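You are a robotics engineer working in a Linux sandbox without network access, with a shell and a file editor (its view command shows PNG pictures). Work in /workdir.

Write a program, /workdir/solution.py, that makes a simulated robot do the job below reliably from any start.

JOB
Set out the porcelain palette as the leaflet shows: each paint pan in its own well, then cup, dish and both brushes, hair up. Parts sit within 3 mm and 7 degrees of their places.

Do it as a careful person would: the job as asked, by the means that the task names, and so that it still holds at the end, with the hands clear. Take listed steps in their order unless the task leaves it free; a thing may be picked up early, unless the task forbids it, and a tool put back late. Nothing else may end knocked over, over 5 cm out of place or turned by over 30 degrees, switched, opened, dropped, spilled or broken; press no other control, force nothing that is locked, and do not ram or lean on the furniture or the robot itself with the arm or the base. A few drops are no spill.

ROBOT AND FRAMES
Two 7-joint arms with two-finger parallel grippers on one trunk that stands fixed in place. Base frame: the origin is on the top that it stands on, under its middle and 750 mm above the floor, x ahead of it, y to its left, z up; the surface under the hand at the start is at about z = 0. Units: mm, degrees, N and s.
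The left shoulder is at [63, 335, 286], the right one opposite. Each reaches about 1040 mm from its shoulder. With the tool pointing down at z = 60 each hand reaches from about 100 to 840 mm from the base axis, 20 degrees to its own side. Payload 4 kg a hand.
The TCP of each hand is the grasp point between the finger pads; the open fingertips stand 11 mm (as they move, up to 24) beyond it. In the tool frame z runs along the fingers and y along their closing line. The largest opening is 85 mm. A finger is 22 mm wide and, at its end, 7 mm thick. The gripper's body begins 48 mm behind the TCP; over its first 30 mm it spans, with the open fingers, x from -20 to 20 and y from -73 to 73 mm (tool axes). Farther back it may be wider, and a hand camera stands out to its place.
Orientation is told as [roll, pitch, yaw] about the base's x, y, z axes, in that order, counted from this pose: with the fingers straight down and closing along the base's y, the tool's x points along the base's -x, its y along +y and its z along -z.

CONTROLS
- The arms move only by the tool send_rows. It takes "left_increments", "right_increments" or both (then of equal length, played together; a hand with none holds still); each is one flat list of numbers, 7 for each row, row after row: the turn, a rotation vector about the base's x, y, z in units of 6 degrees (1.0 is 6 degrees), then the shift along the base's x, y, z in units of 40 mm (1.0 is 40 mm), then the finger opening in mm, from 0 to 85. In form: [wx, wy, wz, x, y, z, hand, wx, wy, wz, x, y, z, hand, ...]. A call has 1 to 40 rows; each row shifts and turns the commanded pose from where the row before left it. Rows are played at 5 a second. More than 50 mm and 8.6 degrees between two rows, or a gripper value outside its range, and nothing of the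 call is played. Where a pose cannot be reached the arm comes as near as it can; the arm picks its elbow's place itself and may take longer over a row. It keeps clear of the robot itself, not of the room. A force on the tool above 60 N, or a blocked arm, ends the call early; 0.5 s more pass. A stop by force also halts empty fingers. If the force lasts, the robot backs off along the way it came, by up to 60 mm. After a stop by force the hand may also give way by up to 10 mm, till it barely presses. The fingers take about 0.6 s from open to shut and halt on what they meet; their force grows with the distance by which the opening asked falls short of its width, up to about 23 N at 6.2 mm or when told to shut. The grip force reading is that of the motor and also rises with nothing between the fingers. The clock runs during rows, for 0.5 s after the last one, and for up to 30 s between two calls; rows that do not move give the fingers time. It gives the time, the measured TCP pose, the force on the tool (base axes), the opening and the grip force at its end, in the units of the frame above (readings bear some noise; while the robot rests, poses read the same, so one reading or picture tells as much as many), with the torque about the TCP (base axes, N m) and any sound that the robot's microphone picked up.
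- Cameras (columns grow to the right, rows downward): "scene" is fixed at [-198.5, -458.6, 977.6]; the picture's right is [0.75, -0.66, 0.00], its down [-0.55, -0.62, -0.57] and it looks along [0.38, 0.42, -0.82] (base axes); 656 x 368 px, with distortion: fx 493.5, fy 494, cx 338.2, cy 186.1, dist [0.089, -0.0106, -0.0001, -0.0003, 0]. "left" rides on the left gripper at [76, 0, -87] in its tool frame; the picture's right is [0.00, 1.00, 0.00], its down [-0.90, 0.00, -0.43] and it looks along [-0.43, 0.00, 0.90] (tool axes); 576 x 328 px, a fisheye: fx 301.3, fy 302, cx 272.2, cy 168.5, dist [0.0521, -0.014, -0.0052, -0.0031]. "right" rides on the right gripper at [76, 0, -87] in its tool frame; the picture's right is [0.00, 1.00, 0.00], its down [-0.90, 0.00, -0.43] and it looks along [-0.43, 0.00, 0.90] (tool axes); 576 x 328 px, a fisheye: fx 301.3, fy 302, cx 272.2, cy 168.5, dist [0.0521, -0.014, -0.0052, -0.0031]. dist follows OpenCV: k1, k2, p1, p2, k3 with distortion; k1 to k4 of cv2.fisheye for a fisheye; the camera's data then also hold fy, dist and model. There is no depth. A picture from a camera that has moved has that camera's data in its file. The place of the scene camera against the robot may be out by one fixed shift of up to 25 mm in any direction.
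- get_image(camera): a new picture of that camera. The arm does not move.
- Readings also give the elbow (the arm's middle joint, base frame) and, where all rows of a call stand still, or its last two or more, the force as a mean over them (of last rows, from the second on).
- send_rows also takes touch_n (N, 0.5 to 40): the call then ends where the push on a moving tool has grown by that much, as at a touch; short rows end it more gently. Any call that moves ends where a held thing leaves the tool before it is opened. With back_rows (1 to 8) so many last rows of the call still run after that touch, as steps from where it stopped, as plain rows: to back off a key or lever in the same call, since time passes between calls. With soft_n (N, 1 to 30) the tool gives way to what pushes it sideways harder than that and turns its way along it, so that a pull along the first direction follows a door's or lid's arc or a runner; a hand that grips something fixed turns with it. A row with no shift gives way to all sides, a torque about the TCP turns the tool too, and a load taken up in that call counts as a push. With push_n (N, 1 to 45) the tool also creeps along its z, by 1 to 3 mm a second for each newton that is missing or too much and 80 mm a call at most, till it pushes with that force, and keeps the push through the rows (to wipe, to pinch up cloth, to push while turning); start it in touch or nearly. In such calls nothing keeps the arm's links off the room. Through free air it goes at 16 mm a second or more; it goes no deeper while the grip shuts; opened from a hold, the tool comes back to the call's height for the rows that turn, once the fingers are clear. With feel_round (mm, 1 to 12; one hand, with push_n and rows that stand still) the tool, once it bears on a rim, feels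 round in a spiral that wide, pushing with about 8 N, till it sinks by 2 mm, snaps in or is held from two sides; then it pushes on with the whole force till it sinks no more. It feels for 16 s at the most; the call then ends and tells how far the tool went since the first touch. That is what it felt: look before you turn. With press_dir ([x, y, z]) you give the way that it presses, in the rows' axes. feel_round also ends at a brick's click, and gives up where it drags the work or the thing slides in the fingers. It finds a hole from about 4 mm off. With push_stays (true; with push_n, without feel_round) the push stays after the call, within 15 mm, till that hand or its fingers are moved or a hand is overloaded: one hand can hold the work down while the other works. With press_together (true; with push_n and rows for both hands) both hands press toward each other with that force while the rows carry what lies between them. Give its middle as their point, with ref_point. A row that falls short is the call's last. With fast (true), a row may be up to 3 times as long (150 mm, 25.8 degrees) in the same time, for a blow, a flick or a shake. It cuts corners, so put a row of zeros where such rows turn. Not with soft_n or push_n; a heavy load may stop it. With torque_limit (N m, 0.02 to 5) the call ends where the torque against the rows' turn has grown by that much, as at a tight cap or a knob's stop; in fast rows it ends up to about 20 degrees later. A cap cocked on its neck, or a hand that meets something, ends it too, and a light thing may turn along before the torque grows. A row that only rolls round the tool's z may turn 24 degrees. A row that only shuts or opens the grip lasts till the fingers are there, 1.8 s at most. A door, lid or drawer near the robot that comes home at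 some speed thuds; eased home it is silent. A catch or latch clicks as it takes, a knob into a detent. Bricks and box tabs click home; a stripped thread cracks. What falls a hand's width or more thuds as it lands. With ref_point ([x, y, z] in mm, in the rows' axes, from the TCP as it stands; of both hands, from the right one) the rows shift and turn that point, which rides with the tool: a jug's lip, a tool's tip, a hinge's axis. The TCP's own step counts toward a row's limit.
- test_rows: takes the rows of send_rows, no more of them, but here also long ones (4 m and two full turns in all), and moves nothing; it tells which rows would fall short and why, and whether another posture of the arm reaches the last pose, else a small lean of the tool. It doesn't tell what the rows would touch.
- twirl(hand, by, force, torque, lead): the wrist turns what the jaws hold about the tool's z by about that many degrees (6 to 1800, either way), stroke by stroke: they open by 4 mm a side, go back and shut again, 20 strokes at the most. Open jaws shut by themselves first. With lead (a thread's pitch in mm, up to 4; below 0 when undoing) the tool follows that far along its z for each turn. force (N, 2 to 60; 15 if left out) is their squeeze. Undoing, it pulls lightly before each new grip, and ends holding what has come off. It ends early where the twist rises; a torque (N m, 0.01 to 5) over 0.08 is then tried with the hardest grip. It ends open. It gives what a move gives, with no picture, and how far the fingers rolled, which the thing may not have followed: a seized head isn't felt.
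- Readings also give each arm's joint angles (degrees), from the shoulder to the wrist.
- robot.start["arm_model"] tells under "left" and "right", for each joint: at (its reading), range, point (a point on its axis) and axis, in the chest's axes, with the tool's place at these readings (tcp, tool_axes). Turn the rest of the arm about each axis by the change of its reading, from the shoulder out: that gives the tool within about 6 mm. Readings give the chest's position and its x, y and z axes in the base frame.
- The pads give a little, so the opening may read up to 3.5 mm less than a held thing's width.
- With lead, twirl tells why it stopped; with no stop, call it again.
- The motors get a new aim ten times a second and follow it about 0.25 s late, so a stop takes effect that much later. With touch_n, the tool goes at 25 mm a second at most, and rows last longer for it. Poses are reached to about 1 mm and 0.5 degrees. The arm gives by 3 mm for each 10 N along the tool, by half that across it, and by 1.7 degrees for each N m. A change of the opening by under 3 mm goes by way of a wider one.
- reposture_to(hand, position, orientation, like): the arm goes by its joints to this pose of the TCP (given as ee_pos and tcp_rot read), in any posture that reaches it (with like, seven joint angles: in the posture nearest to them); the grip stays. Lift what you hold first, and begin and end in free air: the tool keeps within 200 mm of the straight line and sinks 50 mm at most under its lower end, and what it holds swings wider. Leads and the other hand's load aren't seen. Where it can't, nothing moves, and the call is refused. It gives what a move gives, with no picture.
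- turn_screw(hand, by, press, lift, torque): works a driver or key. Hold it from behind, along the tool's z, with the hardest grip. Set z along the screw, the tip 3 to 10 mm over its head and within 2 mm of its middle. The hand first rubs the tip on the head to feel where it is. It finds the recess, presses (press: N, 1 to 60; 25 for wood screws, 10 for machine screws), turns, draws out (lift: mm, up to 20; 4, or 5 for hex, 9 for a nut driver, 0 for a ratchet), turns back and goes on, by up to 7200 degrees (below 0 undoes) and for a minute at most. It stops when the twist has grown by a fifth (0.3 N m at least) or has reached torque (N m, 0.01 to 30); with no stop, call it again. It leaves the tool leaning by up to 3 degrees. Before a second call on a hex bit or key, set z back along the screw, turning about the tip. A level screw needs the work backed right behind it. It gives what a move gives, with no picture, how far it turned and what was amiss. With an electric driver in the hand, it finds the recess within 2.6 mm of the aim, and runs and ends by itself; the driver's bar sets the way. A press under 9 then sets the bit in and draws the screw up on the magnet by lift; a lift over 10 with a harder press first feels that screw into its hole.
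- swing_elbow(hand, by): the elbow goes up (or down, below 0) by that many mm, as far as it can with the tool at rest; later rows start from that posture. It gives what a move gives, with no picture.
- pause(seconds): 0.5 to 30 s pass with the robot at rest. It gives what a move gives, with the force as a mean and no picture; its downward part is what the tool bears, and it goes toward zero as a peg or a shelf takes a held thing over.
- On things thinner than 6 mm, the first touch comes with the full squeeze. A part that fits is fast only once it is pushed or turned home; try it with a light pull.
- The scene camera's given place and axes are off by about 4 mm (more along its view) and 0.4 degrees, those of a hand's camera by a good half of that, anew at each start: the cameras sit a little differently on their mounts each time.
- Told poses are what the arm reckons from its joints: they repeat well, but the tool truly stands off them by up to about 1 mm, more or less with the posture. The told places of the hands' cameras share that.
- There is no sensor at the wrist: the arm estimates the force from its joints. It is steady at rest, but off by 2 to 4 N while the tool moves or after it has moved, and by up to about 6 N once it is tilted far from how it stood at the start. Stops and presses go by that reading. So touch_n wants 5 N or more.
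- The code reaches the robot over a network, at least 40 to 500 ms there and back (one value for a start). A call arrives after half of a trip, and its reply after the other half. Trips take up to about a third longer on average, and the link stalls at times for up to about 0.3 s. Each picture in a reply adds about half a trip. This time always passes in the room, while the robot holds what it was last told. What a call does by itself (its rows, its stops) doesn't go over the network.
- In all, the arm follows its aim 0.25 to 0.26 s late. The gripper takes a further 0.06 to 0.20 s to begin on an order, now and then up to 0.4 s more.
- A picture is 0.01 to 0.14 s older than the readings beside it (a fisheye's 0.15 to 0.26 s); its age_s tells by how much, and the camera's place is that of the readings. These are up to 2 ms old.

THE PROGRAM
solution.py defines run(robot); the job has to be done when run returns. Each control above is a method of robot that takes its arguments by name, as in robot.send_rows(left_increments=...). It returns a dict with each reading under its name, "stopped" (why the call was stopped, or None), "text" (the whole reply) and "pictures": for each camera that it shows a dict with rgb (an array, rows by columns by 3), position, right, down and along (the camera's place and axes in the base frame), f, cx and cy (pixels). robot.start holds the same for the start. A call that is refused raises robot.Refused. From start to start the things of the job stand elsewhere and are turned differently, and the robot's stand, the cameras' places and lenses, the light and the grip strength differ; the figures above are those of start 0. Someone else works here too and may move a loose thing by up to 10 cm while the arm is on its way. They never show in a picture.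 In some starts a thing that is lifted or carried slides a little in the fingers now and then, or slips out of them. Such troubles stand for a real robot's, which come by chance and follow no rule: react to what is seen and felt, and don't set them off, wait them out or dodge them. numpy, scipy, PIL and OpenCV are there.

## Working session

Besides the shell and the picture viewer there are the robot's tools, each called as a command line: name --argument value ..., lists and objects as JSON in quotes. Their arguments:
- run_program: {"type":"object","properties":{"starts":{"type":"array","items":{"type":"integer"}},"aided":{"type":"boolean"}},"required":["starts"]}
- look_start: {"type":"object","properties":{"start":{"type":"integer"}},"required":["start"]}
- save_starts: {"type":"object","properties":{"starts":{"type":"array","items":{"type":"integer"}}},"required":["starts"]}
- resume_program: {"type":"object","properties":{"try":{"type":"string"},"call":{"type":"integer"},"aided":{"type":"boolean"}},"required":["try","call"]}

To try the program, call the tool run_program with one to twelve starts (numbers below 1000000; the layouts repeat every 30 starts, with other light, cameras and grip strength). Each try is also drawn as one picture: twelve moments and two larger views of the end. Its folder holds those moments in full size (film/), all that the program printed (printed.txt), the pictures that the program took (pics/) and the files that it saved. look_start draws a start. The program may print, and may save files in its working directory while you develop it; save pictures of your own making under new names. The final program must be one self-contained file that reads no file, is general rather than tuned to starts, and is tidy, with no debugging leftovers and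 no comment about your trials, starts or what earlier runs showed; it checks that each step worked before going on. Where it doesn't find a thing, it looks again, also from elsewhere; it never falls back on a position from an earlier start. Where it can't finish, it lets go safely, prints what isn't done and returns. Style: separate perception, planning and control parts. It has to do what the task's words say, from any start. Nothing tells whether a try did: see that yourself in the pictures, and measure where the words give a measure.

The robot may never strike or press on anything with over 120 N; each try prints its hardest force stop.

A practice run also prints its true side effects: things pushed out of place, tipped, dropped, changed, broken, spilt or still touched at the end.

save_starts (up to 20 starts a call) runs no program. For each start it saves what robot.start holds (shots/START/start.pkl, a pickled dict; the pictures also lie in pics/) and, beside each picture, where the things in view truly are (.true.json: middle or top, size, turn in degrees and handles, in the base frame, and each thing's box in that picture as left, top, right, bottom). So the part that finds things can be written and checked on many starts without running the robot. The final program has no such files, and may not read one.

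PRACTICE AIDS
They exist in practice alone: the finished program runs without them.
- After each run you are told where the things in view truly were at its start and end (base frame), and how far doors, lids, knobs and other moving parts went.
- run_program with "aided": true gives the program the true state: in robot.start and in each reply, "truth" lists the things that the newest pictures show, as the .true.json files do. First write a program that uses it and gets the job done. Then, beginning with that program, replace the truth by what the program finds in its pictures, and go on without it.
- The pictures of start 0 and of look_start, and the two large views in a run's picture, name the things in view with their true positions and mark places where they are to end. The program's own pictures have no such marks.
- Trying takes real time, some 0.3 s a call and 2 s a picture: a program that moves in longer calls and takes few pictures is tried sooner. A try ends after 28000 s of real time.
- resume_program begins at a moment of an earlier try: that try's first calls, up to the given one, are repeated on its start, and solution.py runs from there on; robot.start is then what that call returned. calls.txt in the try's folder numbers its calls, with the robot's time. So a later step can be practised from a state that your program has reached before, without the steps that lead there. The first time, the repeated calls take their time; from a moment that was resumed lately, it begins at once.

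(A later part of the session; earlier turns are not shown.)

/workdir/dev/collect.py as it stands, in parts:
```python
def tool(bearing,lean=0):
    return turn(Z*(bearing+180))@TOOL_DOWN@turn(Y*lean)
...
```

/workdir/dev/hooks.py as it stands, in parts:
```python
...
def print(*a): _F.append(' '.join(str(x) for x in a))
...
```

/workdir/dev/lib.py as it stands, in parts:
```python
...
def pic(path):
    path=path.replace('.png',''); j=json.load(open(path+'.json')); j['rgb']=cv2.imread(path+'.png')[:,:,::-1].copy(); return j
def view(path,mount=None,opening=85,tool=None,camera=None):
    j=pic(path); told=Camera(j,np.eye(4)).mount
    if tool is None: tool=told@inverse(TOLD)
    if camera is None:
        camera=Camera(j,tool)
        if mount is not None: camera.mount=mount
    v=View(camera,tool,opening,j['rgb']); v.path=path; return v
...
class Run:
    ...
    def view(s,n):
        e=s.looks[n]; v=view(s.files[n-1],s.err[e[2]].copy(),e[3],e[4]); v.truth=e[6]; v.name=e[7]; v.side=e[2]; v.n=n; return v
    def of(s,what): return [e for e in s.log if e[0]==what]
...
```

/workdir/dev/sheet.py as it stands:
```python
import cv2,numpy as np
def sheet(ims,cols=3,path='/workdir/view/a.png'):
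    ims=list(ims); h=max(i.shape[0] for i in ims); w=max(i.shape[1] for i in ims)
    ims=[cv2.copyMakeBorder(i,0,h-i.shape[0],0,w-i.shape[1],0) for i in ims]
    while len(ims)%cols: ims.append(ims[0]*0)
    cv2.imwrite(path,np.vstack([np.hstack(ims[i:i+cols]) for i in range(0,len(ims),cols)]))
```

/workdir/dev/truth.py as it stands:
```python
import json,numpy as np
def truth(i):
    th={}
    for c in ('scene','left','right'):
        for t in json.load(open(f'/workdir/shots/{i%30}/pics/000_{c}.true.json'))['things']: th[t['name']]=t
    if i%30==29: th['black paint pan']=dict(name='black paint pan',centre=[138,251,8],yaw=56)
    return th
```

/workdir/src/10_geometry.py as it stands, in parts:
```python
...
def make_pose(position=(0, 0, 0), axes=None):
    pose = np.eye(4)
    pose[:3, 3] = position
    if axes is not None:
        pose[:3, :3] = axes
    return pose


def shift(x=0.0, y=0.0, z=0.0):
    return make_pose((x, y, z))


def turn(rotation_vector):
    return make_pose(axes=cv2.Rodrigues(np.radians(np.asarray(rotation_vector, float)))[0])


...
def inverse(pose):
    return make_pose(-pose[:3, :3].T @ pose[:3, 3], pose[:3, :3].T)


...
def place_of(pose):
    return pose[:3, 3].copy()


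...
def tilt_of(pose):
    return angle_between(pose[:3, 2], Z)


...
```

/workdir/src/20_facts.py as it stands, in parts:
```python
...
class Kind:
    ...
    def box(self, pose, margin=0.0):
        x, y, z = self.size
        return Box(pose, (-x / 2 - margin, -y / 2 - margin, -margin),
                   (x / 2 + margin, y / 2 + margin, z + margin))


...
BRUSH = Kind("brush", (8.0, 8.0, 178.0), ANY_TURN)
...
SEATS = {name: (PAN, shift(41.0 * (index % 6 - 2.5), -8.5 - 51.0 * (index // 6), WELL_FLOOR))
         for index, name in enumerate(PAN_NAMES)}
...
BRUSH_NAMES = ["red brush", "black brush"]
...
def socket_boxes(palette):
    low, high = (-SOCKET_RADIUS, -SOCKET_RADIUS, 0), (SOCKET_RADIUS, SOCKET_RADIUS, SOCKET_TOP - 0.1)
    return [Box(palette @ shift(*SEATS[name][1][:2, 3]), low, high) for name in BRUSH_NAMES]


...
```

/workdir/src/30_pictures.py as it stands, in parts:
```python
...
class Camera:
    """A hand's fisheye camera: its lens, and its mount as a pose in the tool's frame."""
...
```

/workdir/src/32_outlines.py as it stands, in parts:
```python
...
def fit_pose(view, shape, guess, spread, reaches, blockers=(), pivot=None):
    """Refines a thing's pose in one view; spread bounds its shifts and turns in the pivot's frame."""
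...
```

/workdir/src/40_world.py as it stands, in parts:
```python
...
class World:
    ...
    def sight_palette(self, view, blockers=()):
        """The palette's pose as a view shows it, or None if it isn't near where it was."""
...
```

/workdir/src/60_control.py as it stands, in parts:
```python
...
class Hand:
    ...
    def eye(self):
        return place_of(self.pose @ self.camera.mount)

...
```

View /workdir/view/a.png

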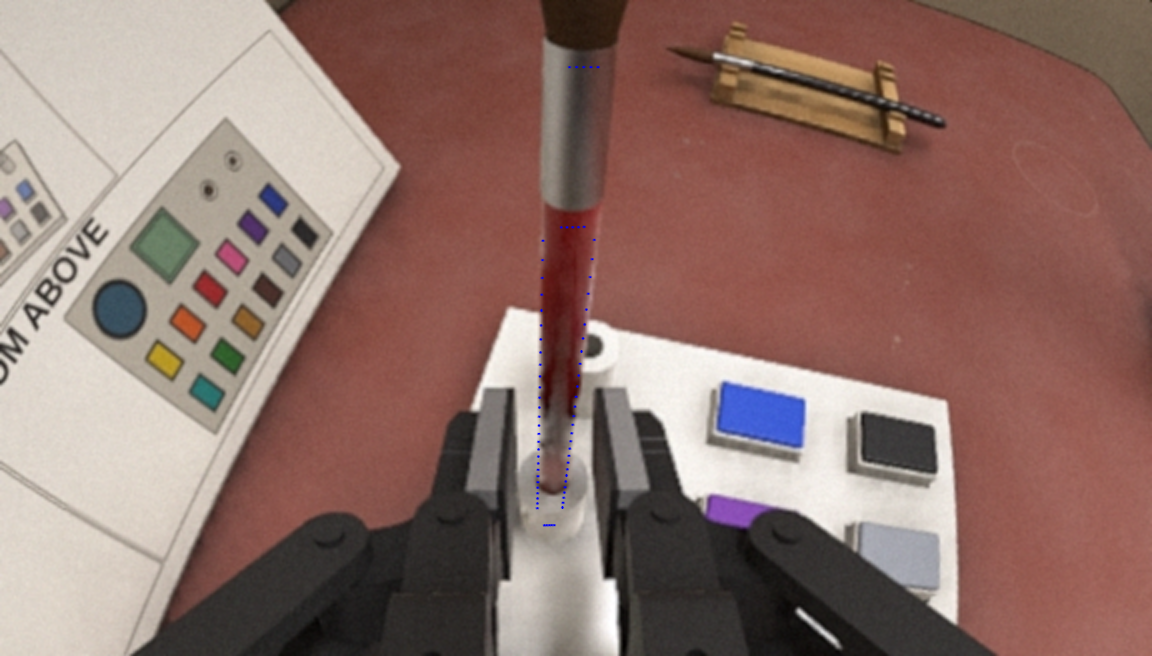

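```bash
cd /workdir && cat > dev/t_x.py <<'EOF'
from lib import *
import os,re
def measure(v,guess,W,shiftspread):
    aside=v.tool[:3,1]; pivot=make_pose(place_of(guess),np.eye(3))
    fits=[fit_pose(v,brush_shape,pivot@turn(aside*a)@inverse(pivot)@guess,(shiftspread,shiftspread,0.2,1.5,1.5,0.01),(10,6,4,2.5),socket_boxes(W.palette)) for a in (0,-2.2,2.2)]
    return max(fits,key=lambda f:f.agreeing)
r=Run('025_start35'); W=World(*r.room); name='red brush'
e=[e for e in r.of('over seat') if e[2]=='brush'][0]; W.palette=e[5]; W.placed=list(e[6]); held=e[4]
files=sorted([f for f in glob.glob('/workdir/runs/029_start35/pics/*right.png')],key=lambda f:int(f.split('/')[-1].split('_')[0]))[-120:]
rows=[l.split()[1:] for l in open('/workdir/runs/029_start35/printed.txt') if l.split()[0] in('plain','press','narrow','light')]
res=[rows[i%4][i//4] for i in range(120)]
m0=r.looks[6][5]; out={}
for f,t in zip(files,res):
    j=pic(f); told=Camera(j,np.eye(4)).mount; tool=told@inverse(m0)
    v=view(f,r.err['right'].copy(),17.0,tool)
    seat=W.seat(name); g=tool@held; ga=shift(*(place_of(seat)-place_of(g))*(1,1,0))@g
    for k,guess in (('diff',g),('abs',ga)):
        fit=measure(v,guess,W,0.3); out.setdefault((k,min(int(t[0]),2)),[]).append(round(tilt_of(fit.pose),1))
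for k in sorted(out): print(k,sorted(out[k]) if k[1] else np.percentile(out[k],(0,50,90,100)))
out={}
for d in sorted(glob.glob('/workdir/runs/01[45]_start*')+glob.glob('/workdir/runs/02[35]_start*')):
    r=Run(os.path.basename(d)); W=World(*r.room)
    for name in BRUSH_NAMES:
        e=[e for e in r.of('placed') if e[2]==name][-1]; W.palette=e[3]; W.placed=list(e[4]); v=r.view(e[1])
        t=[t for t in v.truth if 'red mop' in t['name']]; tt=t[0]['tilt'] if name=='red brush' else 'b'
        p=W.sight_palette(v,[BRUSH.box(W.seat(name),2)]); fit=measure(v,p@SEATS[name][1],W,0.5)
        out.setdefault(tt,[]).append(round(tilt_of(fit.pose),1))
for k in out: print(k,sorted(out[k]))
EOF
cd dev; python3 t_x.py
```

```text
('abs', 0) [0.3  0.7  0.98 3.2 ]
('abs', 1) [0.5, 0.6, 0.7, 0.7, 0.7, 0.9, 1.0, 1.1, 1.4, 1.4, 1.4, 1.5, 1.7, 1.7, 1.7]
('abs', 2) [0.9, 1.0, 1.2, 1.3, 1.3, 1.4, 1.5, 1.5, 1.5, 1.6, 1.6, 1.6, 1.7, 1.8, 1.8, 1.9, 2.1, 2.2, 2.2, 2.2, 2.3, 2.4, 2.4, 2.5, 2.6, 2.7, 2.7, 2.7, 2.7, 2.8, 2.8, 3.2]
('diff', 0) [0.  0.3 0.6 1.7]
('diff', 1) [0.2, 0.4, 0.5, 0.6, 0.7, 0.8, 0.8, 0.8, 1.0, 1.0, 1.2, 1.2, 1.2, 1.2, 1.9]
('diff', 2) [0.9, 1.1, 1.3, 1.3, 1.4, 1.5, 1.5, 1.6, 1.6, 1.6, 1.7, 1.7, 1.8, 1.8, 1.8, 1.8, 1.8, 1.8, 1.9, 1.9, 1.9, 2.0, 2.0, 2.1, 2.2, 2.2, 2.2, 2.2, 2.3, 2.5, 2.5, 2.8]
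2 [1.3, 1.4, 1.6, 1.7, 1.8, 1.8, 1.8, 1.9, 2.0, 2.0, 2.0, 2.1, 2.6]
b [0.1, 0.1, 0.1, 0.1, 0.1, 0.1, 0.1, 0.1, 0.1, 0.2, 0.2, 0.2, 0.2, 0.2, 0.3, 0.3, 0.3, 0.3, 0.3, 0.4, 0.4, 0.4, 0.4, 0.4, 0.4, 0.4, 0.4, 0.5, 0.5, 0.5, 0.5, 0.5, 0.6, 0.6, 0.6, 0.7, 0.7, 1.3, 2.0, 2.0]
0 [0.0, 0.1, 0.1, 0.1, 0.1, 0.1, 0.1, 0.1, 0.1, 0.2, 0.2, 0.2, 0.2, 0.3, 0.3, 0.3, 0.3, 0.4, 0.4, 0.4, 0.4, 0.4, 0.4, 0.4, 0.6]
1 [0.4, 0.6]
```

```bash
cd /workdir; ls; wc -l src/*; cat src/70_job*
```

```text
__pycache__
dev
pics
runs
shots
solution.py
src
start0
view
    16 src/00_head.py
   117 src/10_geometry.py
   105 src/20_facts.py
   148 src/30_pictures.py
   261 src/32_outlines.py
   271 src/34_search.py
    97 src/36_strays.py
   225 src/40_world.py
   440 src/50_planning.py
   154 src/60_control.py
   494 src/70_job.py
  2328 total
# ----------------------------------------------------------------------------
# The job
# ----------------------------------------------------------------------------

TRIES_PER_PART, LIKE_SETBACKS, SEARCHES, ROUNDS_PER_STAGE = 8, 3, 2, 3
CALIBRATION_VIEWS = ((235, -95), (175, -50), (175, 50), (235, 95))

# How far a part may be off in the fingers (see fit_held) when it has been gripped, carried or turned.
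GRIPPED, CARRIED = (2, 0.1, 0.2, 0.1, 0.1, 0.1), (0.1, 0.05, 2.5, 0.1, 0.2, 0.1)
TURNED_UPRIGHT = (1, 0.2, 1.5, 0.1, 0.1, 0.1)


class Job:
    def __init__(self, robot):
        self.hands = {side: Hand(robot, side) for side in SIDES}
        self.world = None
        self.last_seen = {}
        self.vain_searches = dict.fromkeys(SEATS, 0)

    def carry_out(self):
        try:
            self.get_ready()
            due = []
            for stage in STAGES:
                due += stage
                self.complete(due, stage)
        except Setback as setback:
            print(f"Giving up: {setback}")
        self.stand_down()

    def complete(self, due, stage):
        """Sets out the parts of a stage, and any earlier one that a review finds out of its seat."""
        for _ in range(ROUNDS_PER_STAGE):
            for name in due:
                if name not in self.world.placed and (name in stage or name in self.world.doubted):
                    self.set_out(name)
            self.review()
            if set(stage) <= set(self.world.placed) and not self.world.doubted:
                return

    def stand_down(self):
        """Gets the hands clear and tells what is done."""
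        for hand in self.hands.values() if self.world else ():
            try:
                self.park(hand)
            except Setback as setback:
                print(f"Not parked: {setback}")
        undone = [name for name in SEATS if self.world is None or name not in self.world.placed]
        print(f"Not done: {', '.join(undone)}" if undone else "The palette is set out.")

    # Moving about

    def park(self, hand):
        """Takes a hand out of the way; if no route will do, straight up and then by the joints."""
        if not hand.is_parked() and not self.take_route(hand, parking_stance(hand.side)):
            hand.move([raised(hand.stance, max(300 - hand.stance[2], 0))], step=25.0)
        if hand.load is None and (hand.is_wound_up() or not hand.is_parked()):
            hand.unwind()

    def call_up(self, side):
        """Gives one hand the table to itself."""
        for hand in self.hands.values():
            if hand.side != side or (hand.load is None and hand.is_wound_up()):
                self.park(hand)
        return self.hands[side]

    def take_route(self, hand, goal, opening=None, then=()):
        """Takes a hand to a stance, if there is a clear route from which it can go on to further stances."""
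        planner = Planner(self.world, hand.load and hand.load.part)
        for path in itertools.islice(planner.routes(hand.side, hand.stance, goal, hand.balls(opening)), 0, 12, 4):
            if hand.can_follow([*path, *then]):
                stop = hand.move(path, opening, step=40.0 if hand.load is None else 24.0)
                self.check_load(hand)
                if stop or gap_between(hand.pose, tool_pose(goal)) > 5:
                    raise Setback(f"the {hand.side} hand was held up on its way: {stop}")
                return True
        return False

    def travel(self, hand, goal, opening=None, then=()):
        """Takes a hand to a stance, if need be by way of its parking stance."""
        if self.take_route(hand, goal, opening, then):
            return
        if hand.load is None and not hand.is_parked():
            self.park(hand)
            if self.take_route(hand, goal, opening, then):
                return
        raise OutOfReach(f"the {hand.side} hand has no way there")

    def look_from(self, hand, stances):
        """A view from the first of some stances that a hand can get to, or None."""
        for stance in itertools.islice(stances, 4):
            try:
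                self.travel(hand, stance, FULL_OPENING if hand.load is None else None)
                return hand.look()
            except OutOfReach:
                continue
        return None

    def look_at(self, side, point, height, spin=0.0, lean=5.0):
        return self.look_from(self.call_up(side), Planner(self.world).viewpoints(side, point, height, spin, lean))

    def side_for(self, point):
        """The side that a point is on; near the middle, that of the hand which is at work."""
        at_work = [side for side, hand in self.hands.items() if not hand.is_parked()]
        return at_work[0] if at_work and abs(point[1]) < 120 else "left" if point[1] > 0 else "right"

    def look_around(self, point, height, spins, lean):
        side = self.side_for(point)
        views = [self.look_at(side, point, height, spin, lean) for spin in spins]
        return [view for view in views if view is not None]

    # Getting to know the table

    def get_ready(self):
        for hand in sorted(self.hands.values(), key=lambda hand: -SIDES[hand.side] * hand.stance[1]):
            above = np.r_[hand.stance[:2] - (20, 0), max(hand.stance[2], 380), hand.stance[3:]]
            hand.move([above, np.r_[400, SIDES[hand.side] * 320, 420, above[3:]]])
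            hand.unwind()
        views = self.survey(0.0)
        self.world = lay_of_the_land(views)
        if self.world is None:
            views += self.survey(60.0)
            self.world = lay_of_the_land(views)
        if self.world is None:
            raise Setback("the palette or the leaflet is nowhere to be seen")
        for side in reversed(SIDES):
            self.calibrate_camera(side)
        for view in views:
            self.world.take_in(view)
        for name in self.world.missing():
            self.locate(name)

    def survey(self, higher):
        views = []
        for hand in self.hands.values():
            for stance in survey_stances(hand.side):
                hand.move([raised(stance, higher)])
                views.append(hand.look())
            hand.move([parking_stance(hand.side)])
        return views

    def calibrate_camera(self, side):
        """Fits a camera's mount to views of the palette, which are taken anew unless they all agree."""
        world, mount, agreement = self.world, None, 0.4
        for higher in (0, 25, 50):
            views = [self.look_at(side, place_of(world.palette), height + higher, spin)
                     for height, spin in CALIBRATION_VIEWS]
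            views = [view for view in views if view is not None]
            if len(views) < 2:
                continue
            found = find_palette(views, world.table, world.fixed_screens())
            guesses = [guess @ turn(Z * angle) for guess in (world.palette, found) if guess is not None
                       for angle in (0, 180)]
            result = max((calibrate(views, guess, world.fixed_screens()) for guess in guesses),
                         key=lambda result: result.supports.mean())
            self.note("supports", result.supports)
            if result.supports.mean() > 0.5:
                world.palette = result.palette
            if result.supports.min() > agreement:
                mount, agreement = result.mount, result.supports.min()
            if agreement > 0.65:
                break
        if mount is None:
            raise Setback(f"the {side} camera gets no clear view of the palette")
        self.hands[side].camera.mount = mount

    def relocate_palette(self, hand):
        """Looks for the palette from above, after it has been moved."""
        hand.move([raised(hand.stance, max(190 - hand.stance[2], 0))], step=25.0)
        self.check_load(hand)
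        views = [hand.look()]
        for spin in (0, 70, -70, None):
            if self.world.search_palette(views):
                return
            view = None if spin is None else self.look_at(hand.side, place_of(self.world.palette), 330.0, spin)
            views += [view] * (view is not None)
        raise Setback("the palette is nowhere to be seen")

    def locate(self, name):
        """The part of that name, searched for if it isn't known; None if it is lost."""
        if self.world.part_named(name) is None and self.vain_searches[name] < SEARCHES:
            self.search(name, self.vain_searches[name])
            self.vain_searches[name] += self.world.part_named(name) is None
        return self.world.part_named(name)

    def search(self, name, attempt):
        """Looks from many places until a part is found, and closely at whatever might be it."""
        world, kind, followed = self.world, SEATS[name][0], []
        spins = itertools.cycle(np.roll((0, 70, -70), attempt))
        for point, spin in zip(search_points(world.table, self.last_seen.get(name)), spins):
            for view in self.look_around(point, 300.0 - 50 * attempt, [spin], 5.0):
                world.take_in(view)
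                if world.part_named(name) is None and name in self.last_seen:
                    if (pose := world.sight_stray([view], name, point, 200.0)) is not None:
                        self.examine(name, carry(pose, Z * kind.size[2] / 2))
            for hint in list(world.hints) if kind is PAN else ():
                if world.part_named(name) is None and all(np.linalg.norm(hint - other) > 30 for other in followed):
                    followed.append(hint)
                    self.examine(name, hint)
            if world.part_named(name) is not None:
                return

    def examine(self, name, point):
        """Looks from three sides at a place where a part may lie fallen."""
        views = self.look_around(point, 190.0, (-85, 0, 85), -10.0)
        for view in views:
            self.world.take_in(view)
        pose = self.world.sight_stray(views, name, point, 50.0 + max(SEATS[name][0].size) / 2)
        self.note("stray", views, name, point, pose)
        if pose is not None:
            self.world.add_stray(name, pose)

    def votes_for_seated(self, name):
        """Looks at a part's seat from three sides; gives by how many the views that show it seated prevail."""
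        kind = SEATS[name][0]
        middle, lean = carry(self.world.seat(name), Z * kind.size[2] / 2), -25.0 if kind is BRUSH else 0.0
        verdicts = [self.world.seating(view, name) for view in self.look_around(middle, 190.0, (-70, 0, 70), lean)]
        return verdicts.count(True) - verdicts.count(False)

    def doubt(self, name):
        print(f"{name}: it isn't in its seat")
        self.world.placed.remove(name)
        self.world.doubted.add(name)
        self.last_seen[name] = place_of(self.world.seat(name))

    def review(self):
        """Looks over the whole palette, and closely at each placed part that doesn't show in its seat."""
        world, middle = self.world, place_of(self.world.palette)
        views = self.look_around(middle, 300.0, (-40, 40), -10.0)
        if views and world.sight_palette(views[-1]) is None:
            self.relocate_palette(self.hands[self.side_for(middle)])
        for name in list(world.placed):
            if not any(world.seating(view, name) for view in views) and self.votes_for_seated(name) < 0:
                self.doubt(name)

    def inspect(self, name, move):
        """Brings the hand that is to grip a part over it, and has a close look."""
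        world, grasp = self.world, move.grasp
        part, hand = grasp.part, self.call_up(grasp.side)

        def shows_part(stance, opening=FULL_OPENING):
            view = View(hand.camera, tool_pose(stance), opening)
            return view.slant(part.middle()) < 45 and shows_whole(view, part.kind, part.pose, world.table_screens())

        if part.kind is not BRUSH and shows_part(grasp.hover, grasp.opening):
            self.travel(hand, grasp.hover, grasp.opening, then=move.course)
            view = hand.look()
        else:
            spin = np.clip(grasp.stance[3] - bearing_of(grasp.stance[:3] - SHOULDERS[hand.side]), -90, 90)
            stances = Planner(world).viewpoints(hand.side, part.middle(), 215.0, spin)
            view = self.look_from(hand, filter(shows_part, stances))
        if view is None:
            raise OutOfReach(f"the {hand.side} hand gets no close view")
        if part not in world.take_in(view):
            world.forget(part)
            raise Setback("it isn't where it was seen")
        if world.part_named(name) is not part:
            raise Setback("close up, it has another colour")

    # Handling one part

    def set_out(self, name):
        """Brings one part into its seat, starting anew after each setback."""
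        refused, setbacks, has_fallen = [], [], False
        for _ in range(TRIES_PER_PART):
            try:
                if (part := self.find_loose(name, has_fallen)) is None:
                    return
                has_fallen = False
                self.transfer(name, part, refused)
            except Setback as setback:
                print(f"{name}: {setback}")
                self.recover(name)
                has_fallen = isinstance(setback, Slipped)
                setbacks.append(type(setback))
                if max(setbacks.count(Stuck), setbacks.count(Jammed)) == LIKE_SETBACKS:
                    return
                if isinstance(setback, (Misgrip, Stuck)):
                    self.examine(name, self.last_seen[name])
                    self.world.forget_doubles()
            if name in self.world.placed:
                return

    def find_loose(self, name, has_fallen):
        """The part of that name; None if it is lost, or turns out to sit in its seat."""
        if self.fell_into_seat(name) or (part := self.locate(name)) is None:
            return None
        if has_fallen and not part.astray:
            self.examine(name, part.middle())
            part = self.world.part_named(name) or part
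        self.world.doubted.discard(name)
        self.last_seen[name] = part.middle()
        return None if part.astray and self.fell_into_seat(name) else part

    def fell_into_seat(self, name):
        """Checks whether a part that was last seen at its seat sits in it; if so, it counts as placed."""
        world, part = self.world, self.world.part_named(name)
        seat = world.seat(name)
        if part is None:
            likely = name in self.last_seen and np.linalg.norm((self.last_seen[name] - place_of(seat))[:2]) < 35
        else:
            likely = part.astray and gap_between(part.pose, seat) < 5 and tilt_of(part.pose) < 12
        if likely and self.votes_for_seated(name) >= 2:
            world.mark_placed(name, part)
        return name in world.placed

    def transfer(self, name, part, refused):
        """Picks a part up and puts it into its seat, or else nearer to it."""
        move = self.prepare(name, part, refused)
        hand = self.hands[move.grasp.side]
        self.pick_up(hand, move.grasp)
        try:
            self.carry(hand, move.release)
            if move.seats:
                self.insert(hand, name)
            else:
                self.set_down(hand, move.release)
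                self.last_seen[name] = part.middle()
        except (OutOfReach, Jammed):
            refused.append(move.grasp)
            raise

    def prepare(self, name, part, refused):
        """Inspects a part and has a hand hover over it; gives the move that this hand can make."""
        inspected = part.astray
        while True:
            now = {side: hand.stance for side, hand in self.hands.items()}
            move = Planner(self.world, part).next_move(self.world.seat(name), now, refused)
            if move is None:
                refused.clear()
                raise Stuck("no hand can take it to its place")
            try:
                if not inspected:
                    self.inspect(name, move)
                    inspected = True
                    continue
                hand, hover = self.call_up(move.grasp.side), move.grasp.hover
                if np.abs(hover - hand.stance).max() > 12 or not hand.can_follow([hover, *move.course]):
                    self.travel(hand, hover, move.grasp.opening, then=move.course)
                return move
            except OutOfReach:
                refused.append(move.grasp)

    def pick_up(self, hand, grasp):
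        part = grasp.part
        if hand.move([backed_off(grasp.stance, 45)], grasp.opening, settle=0):
            raise Misgrip("something is in the way")
        hand.move_to_touch([grasp.stance], 5.0, 9)
        if gap_between(hand.pose, tool_pose(grasp.stance)) > (5.0 if part.astray else 2.5):
            raise Misgrip("the fingers met something on their way down")
        hand.set_fingers(0.0)
        if not -4 < hand.width - grasp.width < (8 if part.astray else 2):
            raise Misgrip(f"the fingers closed to {hand.width:.1f} mm")
        hand.load = grasp
        grasp.stance, grasp.held = hand.stance, centred(inverse(hand.pose) @ part.pose, part.kind)
        if not part.astray:
            self.measure_load(hand, GRIPPED)

    def measure_load(self, hand, spread, blockers=()):
        """Looks at what a hand holds; gives the view and how well the part's edges agree with its pose."""
        view, load = hand.look(), hand.load
        fit = fit_held(view, load.part.kind, load.held, fingertip(load.width) - 5, spread, blockers)
        self.note("held", view, hand, fit)
        load.held = inverse(view.tool) @ fit.pose
        return view, fit.support

    def check_load(self, hand):
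        if hand.load is not None and not hand.holds():
            raise Slipped("it slipped from the fingers")

    def carry(self, hand, release):
        stop = hand.move([raised(hand.stance, LIFT)], step=15.0, settle=0)
        self.check_load(hand)
        if stop:
            raise Setback(f"it can't be lifted: {stop}")
        self.travel(hand, hand.load.waiting(release), then=[release])

    def set_down(self, hand, release):
        part = hand.load.part
        hand.move([raised(release, 25)], step=15.0, settle=0)
        hand.lower_to_touch(release, 8)
        self.check_load(hand)
        part.pose, part.astray = hand.pose @ hand.load.held, False
        if part.kind is not BRUSH:
            part.pose = flat_pose(*part.middle()[:2], 0, yaw_of(part.pose))
        self.let_go(hand)

    def let_go(self, hand):
        hand.set_fingers(release_opening(hand.load.width))
        hand.load = None
        stance = hand.stance
        hand.move([backed_off(stance, 12), backed_off(stance, HOVER_DISTANCE)], step=20.0)

    def insert(self, hand, name):
        """Eases a held part into its seat, lets it go and checks how it sits."""
        world = self.world
        if not self.ease_in(hand, self.aim(hand, name)):
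            raise Jammed("it doesn't go into its seat")
        world.mark_placed(name, hand.load.part)
        self.let_go(hand)
        view = hand.look()
        self.note("placed", view, name)
        if not world.seating(view, name) and self.votes_for_seated(name) < 0:
            self.doubt(name)

    def aim(self, hand, name):
        """Measures a held part and the palette in one picture; gives the stance that seats the part."""
        world, load = self.world, hand.load
        kind, as_gripped = load.part.kind, load.held
        for _ in range(3):
            view, _ = self.measure_load(hand, TURNED_UPRIGHT if kind is BRUSH else CARRIED)
            if kind is BRUSH and gap_between(load.held, as_gripped) > 1.6:
                raise Setback("it has shifted in the fingers")
            palette = world.sight_palette(view, [kind.box(view.tool @ load.held, 2)])
            if palette is not None:
                return load.stance_for(palette @ SEATS[name][1], hand.stance)
            self.relocate_palette(hand)
            self.travel(hand, load.waiting(load.stance_for(world.seat(name), hand.stance)))
        raise Setback("the palette can't be made out")

    def ease_in(self, hand, target):
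        """Lowers a part into its well or hole, and tells whether it is in."""
        is_brush = hand.load.part.kind is BRUSH
        depth = HOLE_DEPTH if is_brush else WELL_DEPTH
        hand.move([raised(target, max(depth + 10, 25))], step=12.0, settle=0)
        if hand.move_to_touch([raised(target, depth + 4)], 5.0, 9):
            return False
        height = hand.lower_to_touch(target, 5)
        self.check_load(hand)
        self.note("touch", hand.stance - target)
        if height < depth / 2:
            return height > -3.5
        return self.work_into_hole(hand, target) if is_brush else self.work_into_well(hand, target)

    def work_into_hole(self, hand, target):
        """Gets a brush in that has met the top of its socket."""
        hand.feel_for_hole(3.5)
        self.note("felt", hand.stance - target, hand.reply["stopped"])
        self.check_load(hand)
        off = (hand.stance - target)[:3]
        if off[2] > HOLE_DEPTH / 2 or np.linalg.norm(off[:2]) > 6:
            return False
        hand.move([raised(target, off[2] + 2)], step=1.5, settle=0)
        return hand.lower_to_touch(target, 8) < HOLE_DEPTH / 2

    def work_into_well(self, hand, target):
        """Gets a part in that has touched too high: it has met the rim, or has slid down in the fingers."""
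        load = hand.load
        seat = tool_pose(target) @ load.held
        if self.shows_sunk(hand):
            return True
        target = load.stance_for(seat, hand.stance)
        excess = hand.stance[2] - target[2] - WELL_DEPTH
        target = aim_after_touch(target, hand.eye, hand.pose @ load.held, load.part.kind, excess)
        hand.move([raised(hand.stance, 4), raised(target, WELL_DEPTH + 4)], step=4.0, settle=0)
        height = hand.lower_to_touch(target, 5)
        self.note("again", hand.stance - target)
        if height > WELL_DEPTH / 2:
            hand.feel_for_hole(3.5)
            self.note("felt", hand.stance - target, hand.reply["stopped"])
        self.check_load(hand)
        return np.linalg.norm((hand.stance - target)[:2]) < 6 and self.shows_sunk(hand)

    def shows_sunk(self, hand):
        """Whether a picture shows the part that a hand holds down in a well."""
        world, load = self.world, hand.load
        _, support = self.measure_load(hand, CARRIED, [PALETTE.box(world.palette), *world.placed_boxes(1.0)])
        height = (hand.pose @ load.held)[2, 3] - WELL_FLOOR
        return support > (0.6 if load.part.kind is PAN else 0.3) and height < WELL_DEPTH / 2

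    def note(self, *facts):
        pass

    def recover(self, name):
        """Puts back what a hand still holds, and gets the hands clear of the table."""
        for hand in self.hands.values():
            if hand.holds():
                try:
                    self.carry(hand, hand.load.stance)
                    self.set_down(hand, hand.load.stance)
                except Setback as setback:
                    print(f"{name}: {setback}")
            if hand.load is not None:
                self.last_seen[name] = place_of(hand.pose)
                self.world.forget(hand.load.part)
                hand.load = None
                self.note("lost", hand.look(), hand)
            if hand.stance[2] < 120:
                hand.set_fingers(max(hand.width + 9, 30.0) if hand.asked_opening == 0 else hand.asked_opening)
                hand.move([raised(hand.stance, 70)], step=20.0)


def run(robot):
    Job(robot).carry_out()
```

```bash
cd /workdir; cat src/60_control*; cat dev/exp_release.py; cat dev/t_x.py
```

```text
# ----------------------------------------------------------------------------
# Control
# ----------------------------------------------------------------------------

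ROW_SHIFT, ROW_TURN, MOST_ROWS = 40.0, 6.0, 40
HOME_JOINTS = [0, -5, 0, 85, 0, 100, 0]


class Setback(Exception):
    """A step didn't work out; the part at hand has to be looked for and tried anew."""


class OutOfReach(Setback):
    """The arm can't make a move that was planned."""


class Misgrip(Setback):
    """The fingers didn't find the part as it was seen."""


class Slipped(Setback):
    """A part has left the fingers."""


class Stuck(Setback):
    """No hand can take a part from where it is."""


class Jammed(Setback):
    """A part, held as it is, doesn't go into its seat."""


class Hand:
    """One arm with its gripper and camera. Every move starts from the measured pose."""

    def __init__(self, robot, side):
        self.robot, self.side = robot, side
        self.reply = robot.start
        self.asked_opening = FULL_OPENING
        picture = robot.start["pictures"].get(side) or robot.get_image(camera=side)["pictures"][side]
        self.camera = Camera(picture, self.pose)
        self.load = None

    def reading(self, name):
        return self.reply[f"{self.side}_{name}"]

    @property
    def pose(self):
        axes = Rotation.from_euler("xyz", self.reading("tcp_rot"), degrees=True).as_matrix()
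        return make_pose(self.reading("ee_pos"), axes) @ TOOL_DOWN

    @property
    def stance(self):
        return stance_of(self.pose, self.side)

    @property
    def width(self):
        return float(self.reading("grip_width"))

    @property
    def eye(self):
        return place_of(self.pose @ self.camera.mount)

    def holds(self):
        return self.load is not None and self.width > self.load.width - 4.5

    def balls(self, opening=None):
        """The room that the hand takes up, with what it holds."""
        return hand_balls(max(self.width, opening or 0)) if self.load is None else self.load.balls

    def is_parked(self):
        return np.abs(self.stance - parking_stance(self.side)).max() < 5

    def is_wound_up(self):
        """Whether the arm's own choices have taken it far from the posture that is planned with."""
        upright_elbow = arm_posture(self.side, self.stance[None])[1][0]
        return abs(self.reading("joint angles")[2]) > 55 or np.linalg.norm(upright_elbow - self.reading("elbow")) > 130

    def command(self, control, **arguments):
        try:
            self.reply = control(**arguments)
        except self.robot.Refused as refusal:
            raise OutOfReach(f"the {self.side} arm refused: {refusal}") from None

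    def look(self):
        picture = self.robot.get_image(camera=self.side)["pictures"][self.side]
        return View(self.camera, self.pose, self.width, picture["rgb"])

    def rows(self, poses, opening):
        rows = []
        for start, end in zip([self.pose, *poses], poses):
            rows.append([*turn_between(start, end) / ROW_TURN, *(end - start)[:3, 3] / ROW_SHIFT, opening])
        return rows

    def increments(self, rows):
        return {f"{self.side}_increments": [round(float(value), 5) for row in rows for value in row]}

    def send(self, rows, **options):
        """Plays rows and tells why they were stopped, or None."""
        for first in range(0, len(rows), MOST_ROWS):
            self.command(self.robot.send_rows, **self.increments(rows[first:first + MOST_ROWS]), **options)
            if self.reply["stopped"]:
                break
        return self.reply["stopped"]

    def still(self, count):
        return [[0, 0, 0, 0, 0, 0, self.asked_opening]] * count

    def can_follow(self, path):
        """Asks the robot whether every stance of a path is within reach."""
        path = [self.stance, *path]
        coarse = (in_steps(path, 80 * scale, 20 * scale) for scale in itertools.count(1))
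        poses = [tool_pose(step) for step in next(steps for steps in coarse if len(steps) <= MOST_ROWS)]
        try:
            return "every row is in reach" in self.robot.test_rows(**self.increments(self.rows(poses, 50)))
        except self.robot.Refused:
            return False

    def move(self, path, opening=None, step=36.0, settle=1, **options):
        """Follows a path of stances, easing into its end, and tells why it was stopped, or None."""
        if opening is not None:
            self.asked_opening = opening
        steps = list(in_steps([self.stance, *path], step, 7.5))
        if step > 10:
            steps.insert(-1, 0.25 * [self.stance, *steps][-2] + 0.75 * steps[-1])
        rows = self.rows([tool_pose(stance) for stance in steps], self.asked_opening)
        return self.send(rows + self.still(settle), **options)

    def move_to_touch(self, path, step, force):
        return self.move(path, step=step, touch_n=force) is not None

    def lower_to_touch(self, stance, beyond):
        """Goes down gently, at most so far beyond a stance, and gives the height over it that is left."""
        self.move_to_touch([raised(stance, -beyond)], 2.0, 6)
        return self.stance[2] - stance[2]

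    def set_fingers(self, opening):
        self.asked_opening = opening
        self.send(self.still(3))

    def feel_for_hole(self, radius):
        """Feels round for a hole. If the time for that runs out the arm is left strained, which a touch eases."""
        if not self.send(self.still(2), push_n=8, feel_round=radius, press_dir=[0, 0, -1]):
            self.lower_to_touch(self.stance, 6)

    def unwind(self):
        """Goes by the joints, a little at a time, to the parking stance in the planned posture."""
        position = [float(value) for value in parking_stance(self.side)[:3]]
        joints = np.array(self.reading("joint angles"), float)
        for like in np.linspace(joints, HOME_JOINTS, 2 + int(abs(joints[2]) / 60))[1:]:
            self.command(self.robot.reposture_to, hand=self.side, position=position, orientation=[0, 0, 180],
                         like=[round(float(angle), 1) for angle in like])




def run(robot):
    np.set_printoptions(suppress=True, precision=1)
    rng = np.random.default_rng(1)
    hand = Hand(robot, "right"); hand.asked_opening = 0.0
    def truth():
        return [t for t in robot.get_image(camera="right")["truth"] if "red mop" in t["name"]][0]
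    S = hand.stance; foot = np.r_[np.array(truth()["centre"][:2]) + (0.3, -0.6), 15.7]
    ahead = np.r_[np.cos(np.radians(S[3])), np.sin(np.radians(S[3])), 0]; across = np.cross(Z, ahead)
    def about_foot(stance, angle):
        return stance_of(shift(*foot) @ turn(across * angle) @ shift(*-foot) @ tool_pose(stance), "right")
    results = {}
    for i in range(VARIANT_CYCLES):
        variant = VARIANTS[i % len(VARIANTS)]
        T = about_foot(S, rng.normal(0, 0.5)) + np.r_[rng.normal(0, 0.5, 2), 0, 0, 0]
        hand.move([raised(T, 10)], step=4.0, settle=0)
        hand.lower_to_touch(T, 5)
        z = hand.stance[2]
        if variant: hand.move([raised(hand.stance, variant)], step=4.0)
        lifted = hand.stance[2] - z
        hand.set_fingers(17.0)
        hand.move([S], step=4.0, settle=3)
        t = truth(); off = np.array(t["centre"]) - foot
        results.setdefault(variant, []).append(f"{lifted:.1f}:{t['tilt']}" + (f"({off @ ahead:.1f},{off @ across:.1f})" if t["tilt"] else ""))
        lean = np.degrees(off @ ahead / 89) if t["tilt"] >= 2 else 0.0
        hand.move([about_foot(S, lean)], step=4.0)
        hand.set_fingers(0.0)
    for k, v in results.items(): print(k, " ".join(v))
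    hand.set_fingers(17.0)
    s = hand.stance
    hand.move([backed_off(s, 12), backed_off(s, 70)], step=20.0)
from lib import *
import os,re
def measure(v,guess,W,shiftspread):
    aside=v.tool[:3,1]; pivot=make_pose(place_of(guess),np.eye(3))
    fits=[fit_pose(v,brush_shape,pivot@turn(aside*a)@inverse(pivot)@guess,(shiftspread,shiftspread,0.2,1.5,1.5,0.01),(10,6,4,2.5),socket_boxes(W.palette)) for a in (0,-2.2,2.2)]
    return max(fits,key=lambda f:f.agreeing)
r=Run('025_start35'); W=World(*r.room); name='red brush'
e=[e for e in r.of('over seat') if e[2]=='brush'][0]; W.palette=e[5]; W.placed=list(e[6]); held=e[4]
files=sorted([f for f in glob.glob('/workdir/runs/029_start35/pics/*right.png')],key=lambda f:int(f.split('/')[-1].split('_')[0]))[-120:]
rows=[l.split()[1:] for l in open('/workdir/runs/029_start35/printed.txt') if l.split()[0] in('plain','press','narrow','light')]
res=[rows[i%4][i//4] for i in range(120)]
m0=r.looks[6][5]; out={}
for f,t in zip(files,res):
    j=pic(f); told=Camera(j,np.eye(4)).mount; tool=told@inverse(m0)
    v=view(f,r.err['right'].copy(),17.0,tool)
    seat=W.seat(name); g=tool@held; ga=shift(*(place_of(seat)-place_of(g))*(1,1,0))@g
    for k,guess in (('diff',g),('abs',ga)):
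        fit=measure(v,guess,W,0.3); out.setdefault((k,min(int(t[0]),2)),[]).append(round(tilt_of(fit.pose),1))
for k in sorted(out): print(k,sorted(out[k]) if k[1] else np.percentile(out[k],(0,50,90,100)))
out={}
for d in sorted(glob.glob('/workdir/runs/01[45]_start*')+glob.glob('/workdir/runs/02[35]_start*')):
    r=Run(os.path.basename(d)); W=World(*r.room)
    for name in BRUSH_NAMES:
        e=[e for e in r.of('placed') if e[2]==name][-1]; W.palette=e[3]; W.placed=list(e[4]); v=r.view(e[1])
        t=[t for t in v.truth if 'red mop' in t['name']]; tt=t[0]['tilt'] if name=='red brush' else 'b'
        p=W.sight_palette(v,[BRUSH.box(W.seat(name),2)]); fit=measure(v,p@SEATS[name][1],W,0.5)
        out.setdefault(tt,[]).append(round(tilt_of(fit.pose),1))
for k in out: print(k,sorted(out[k]))
```

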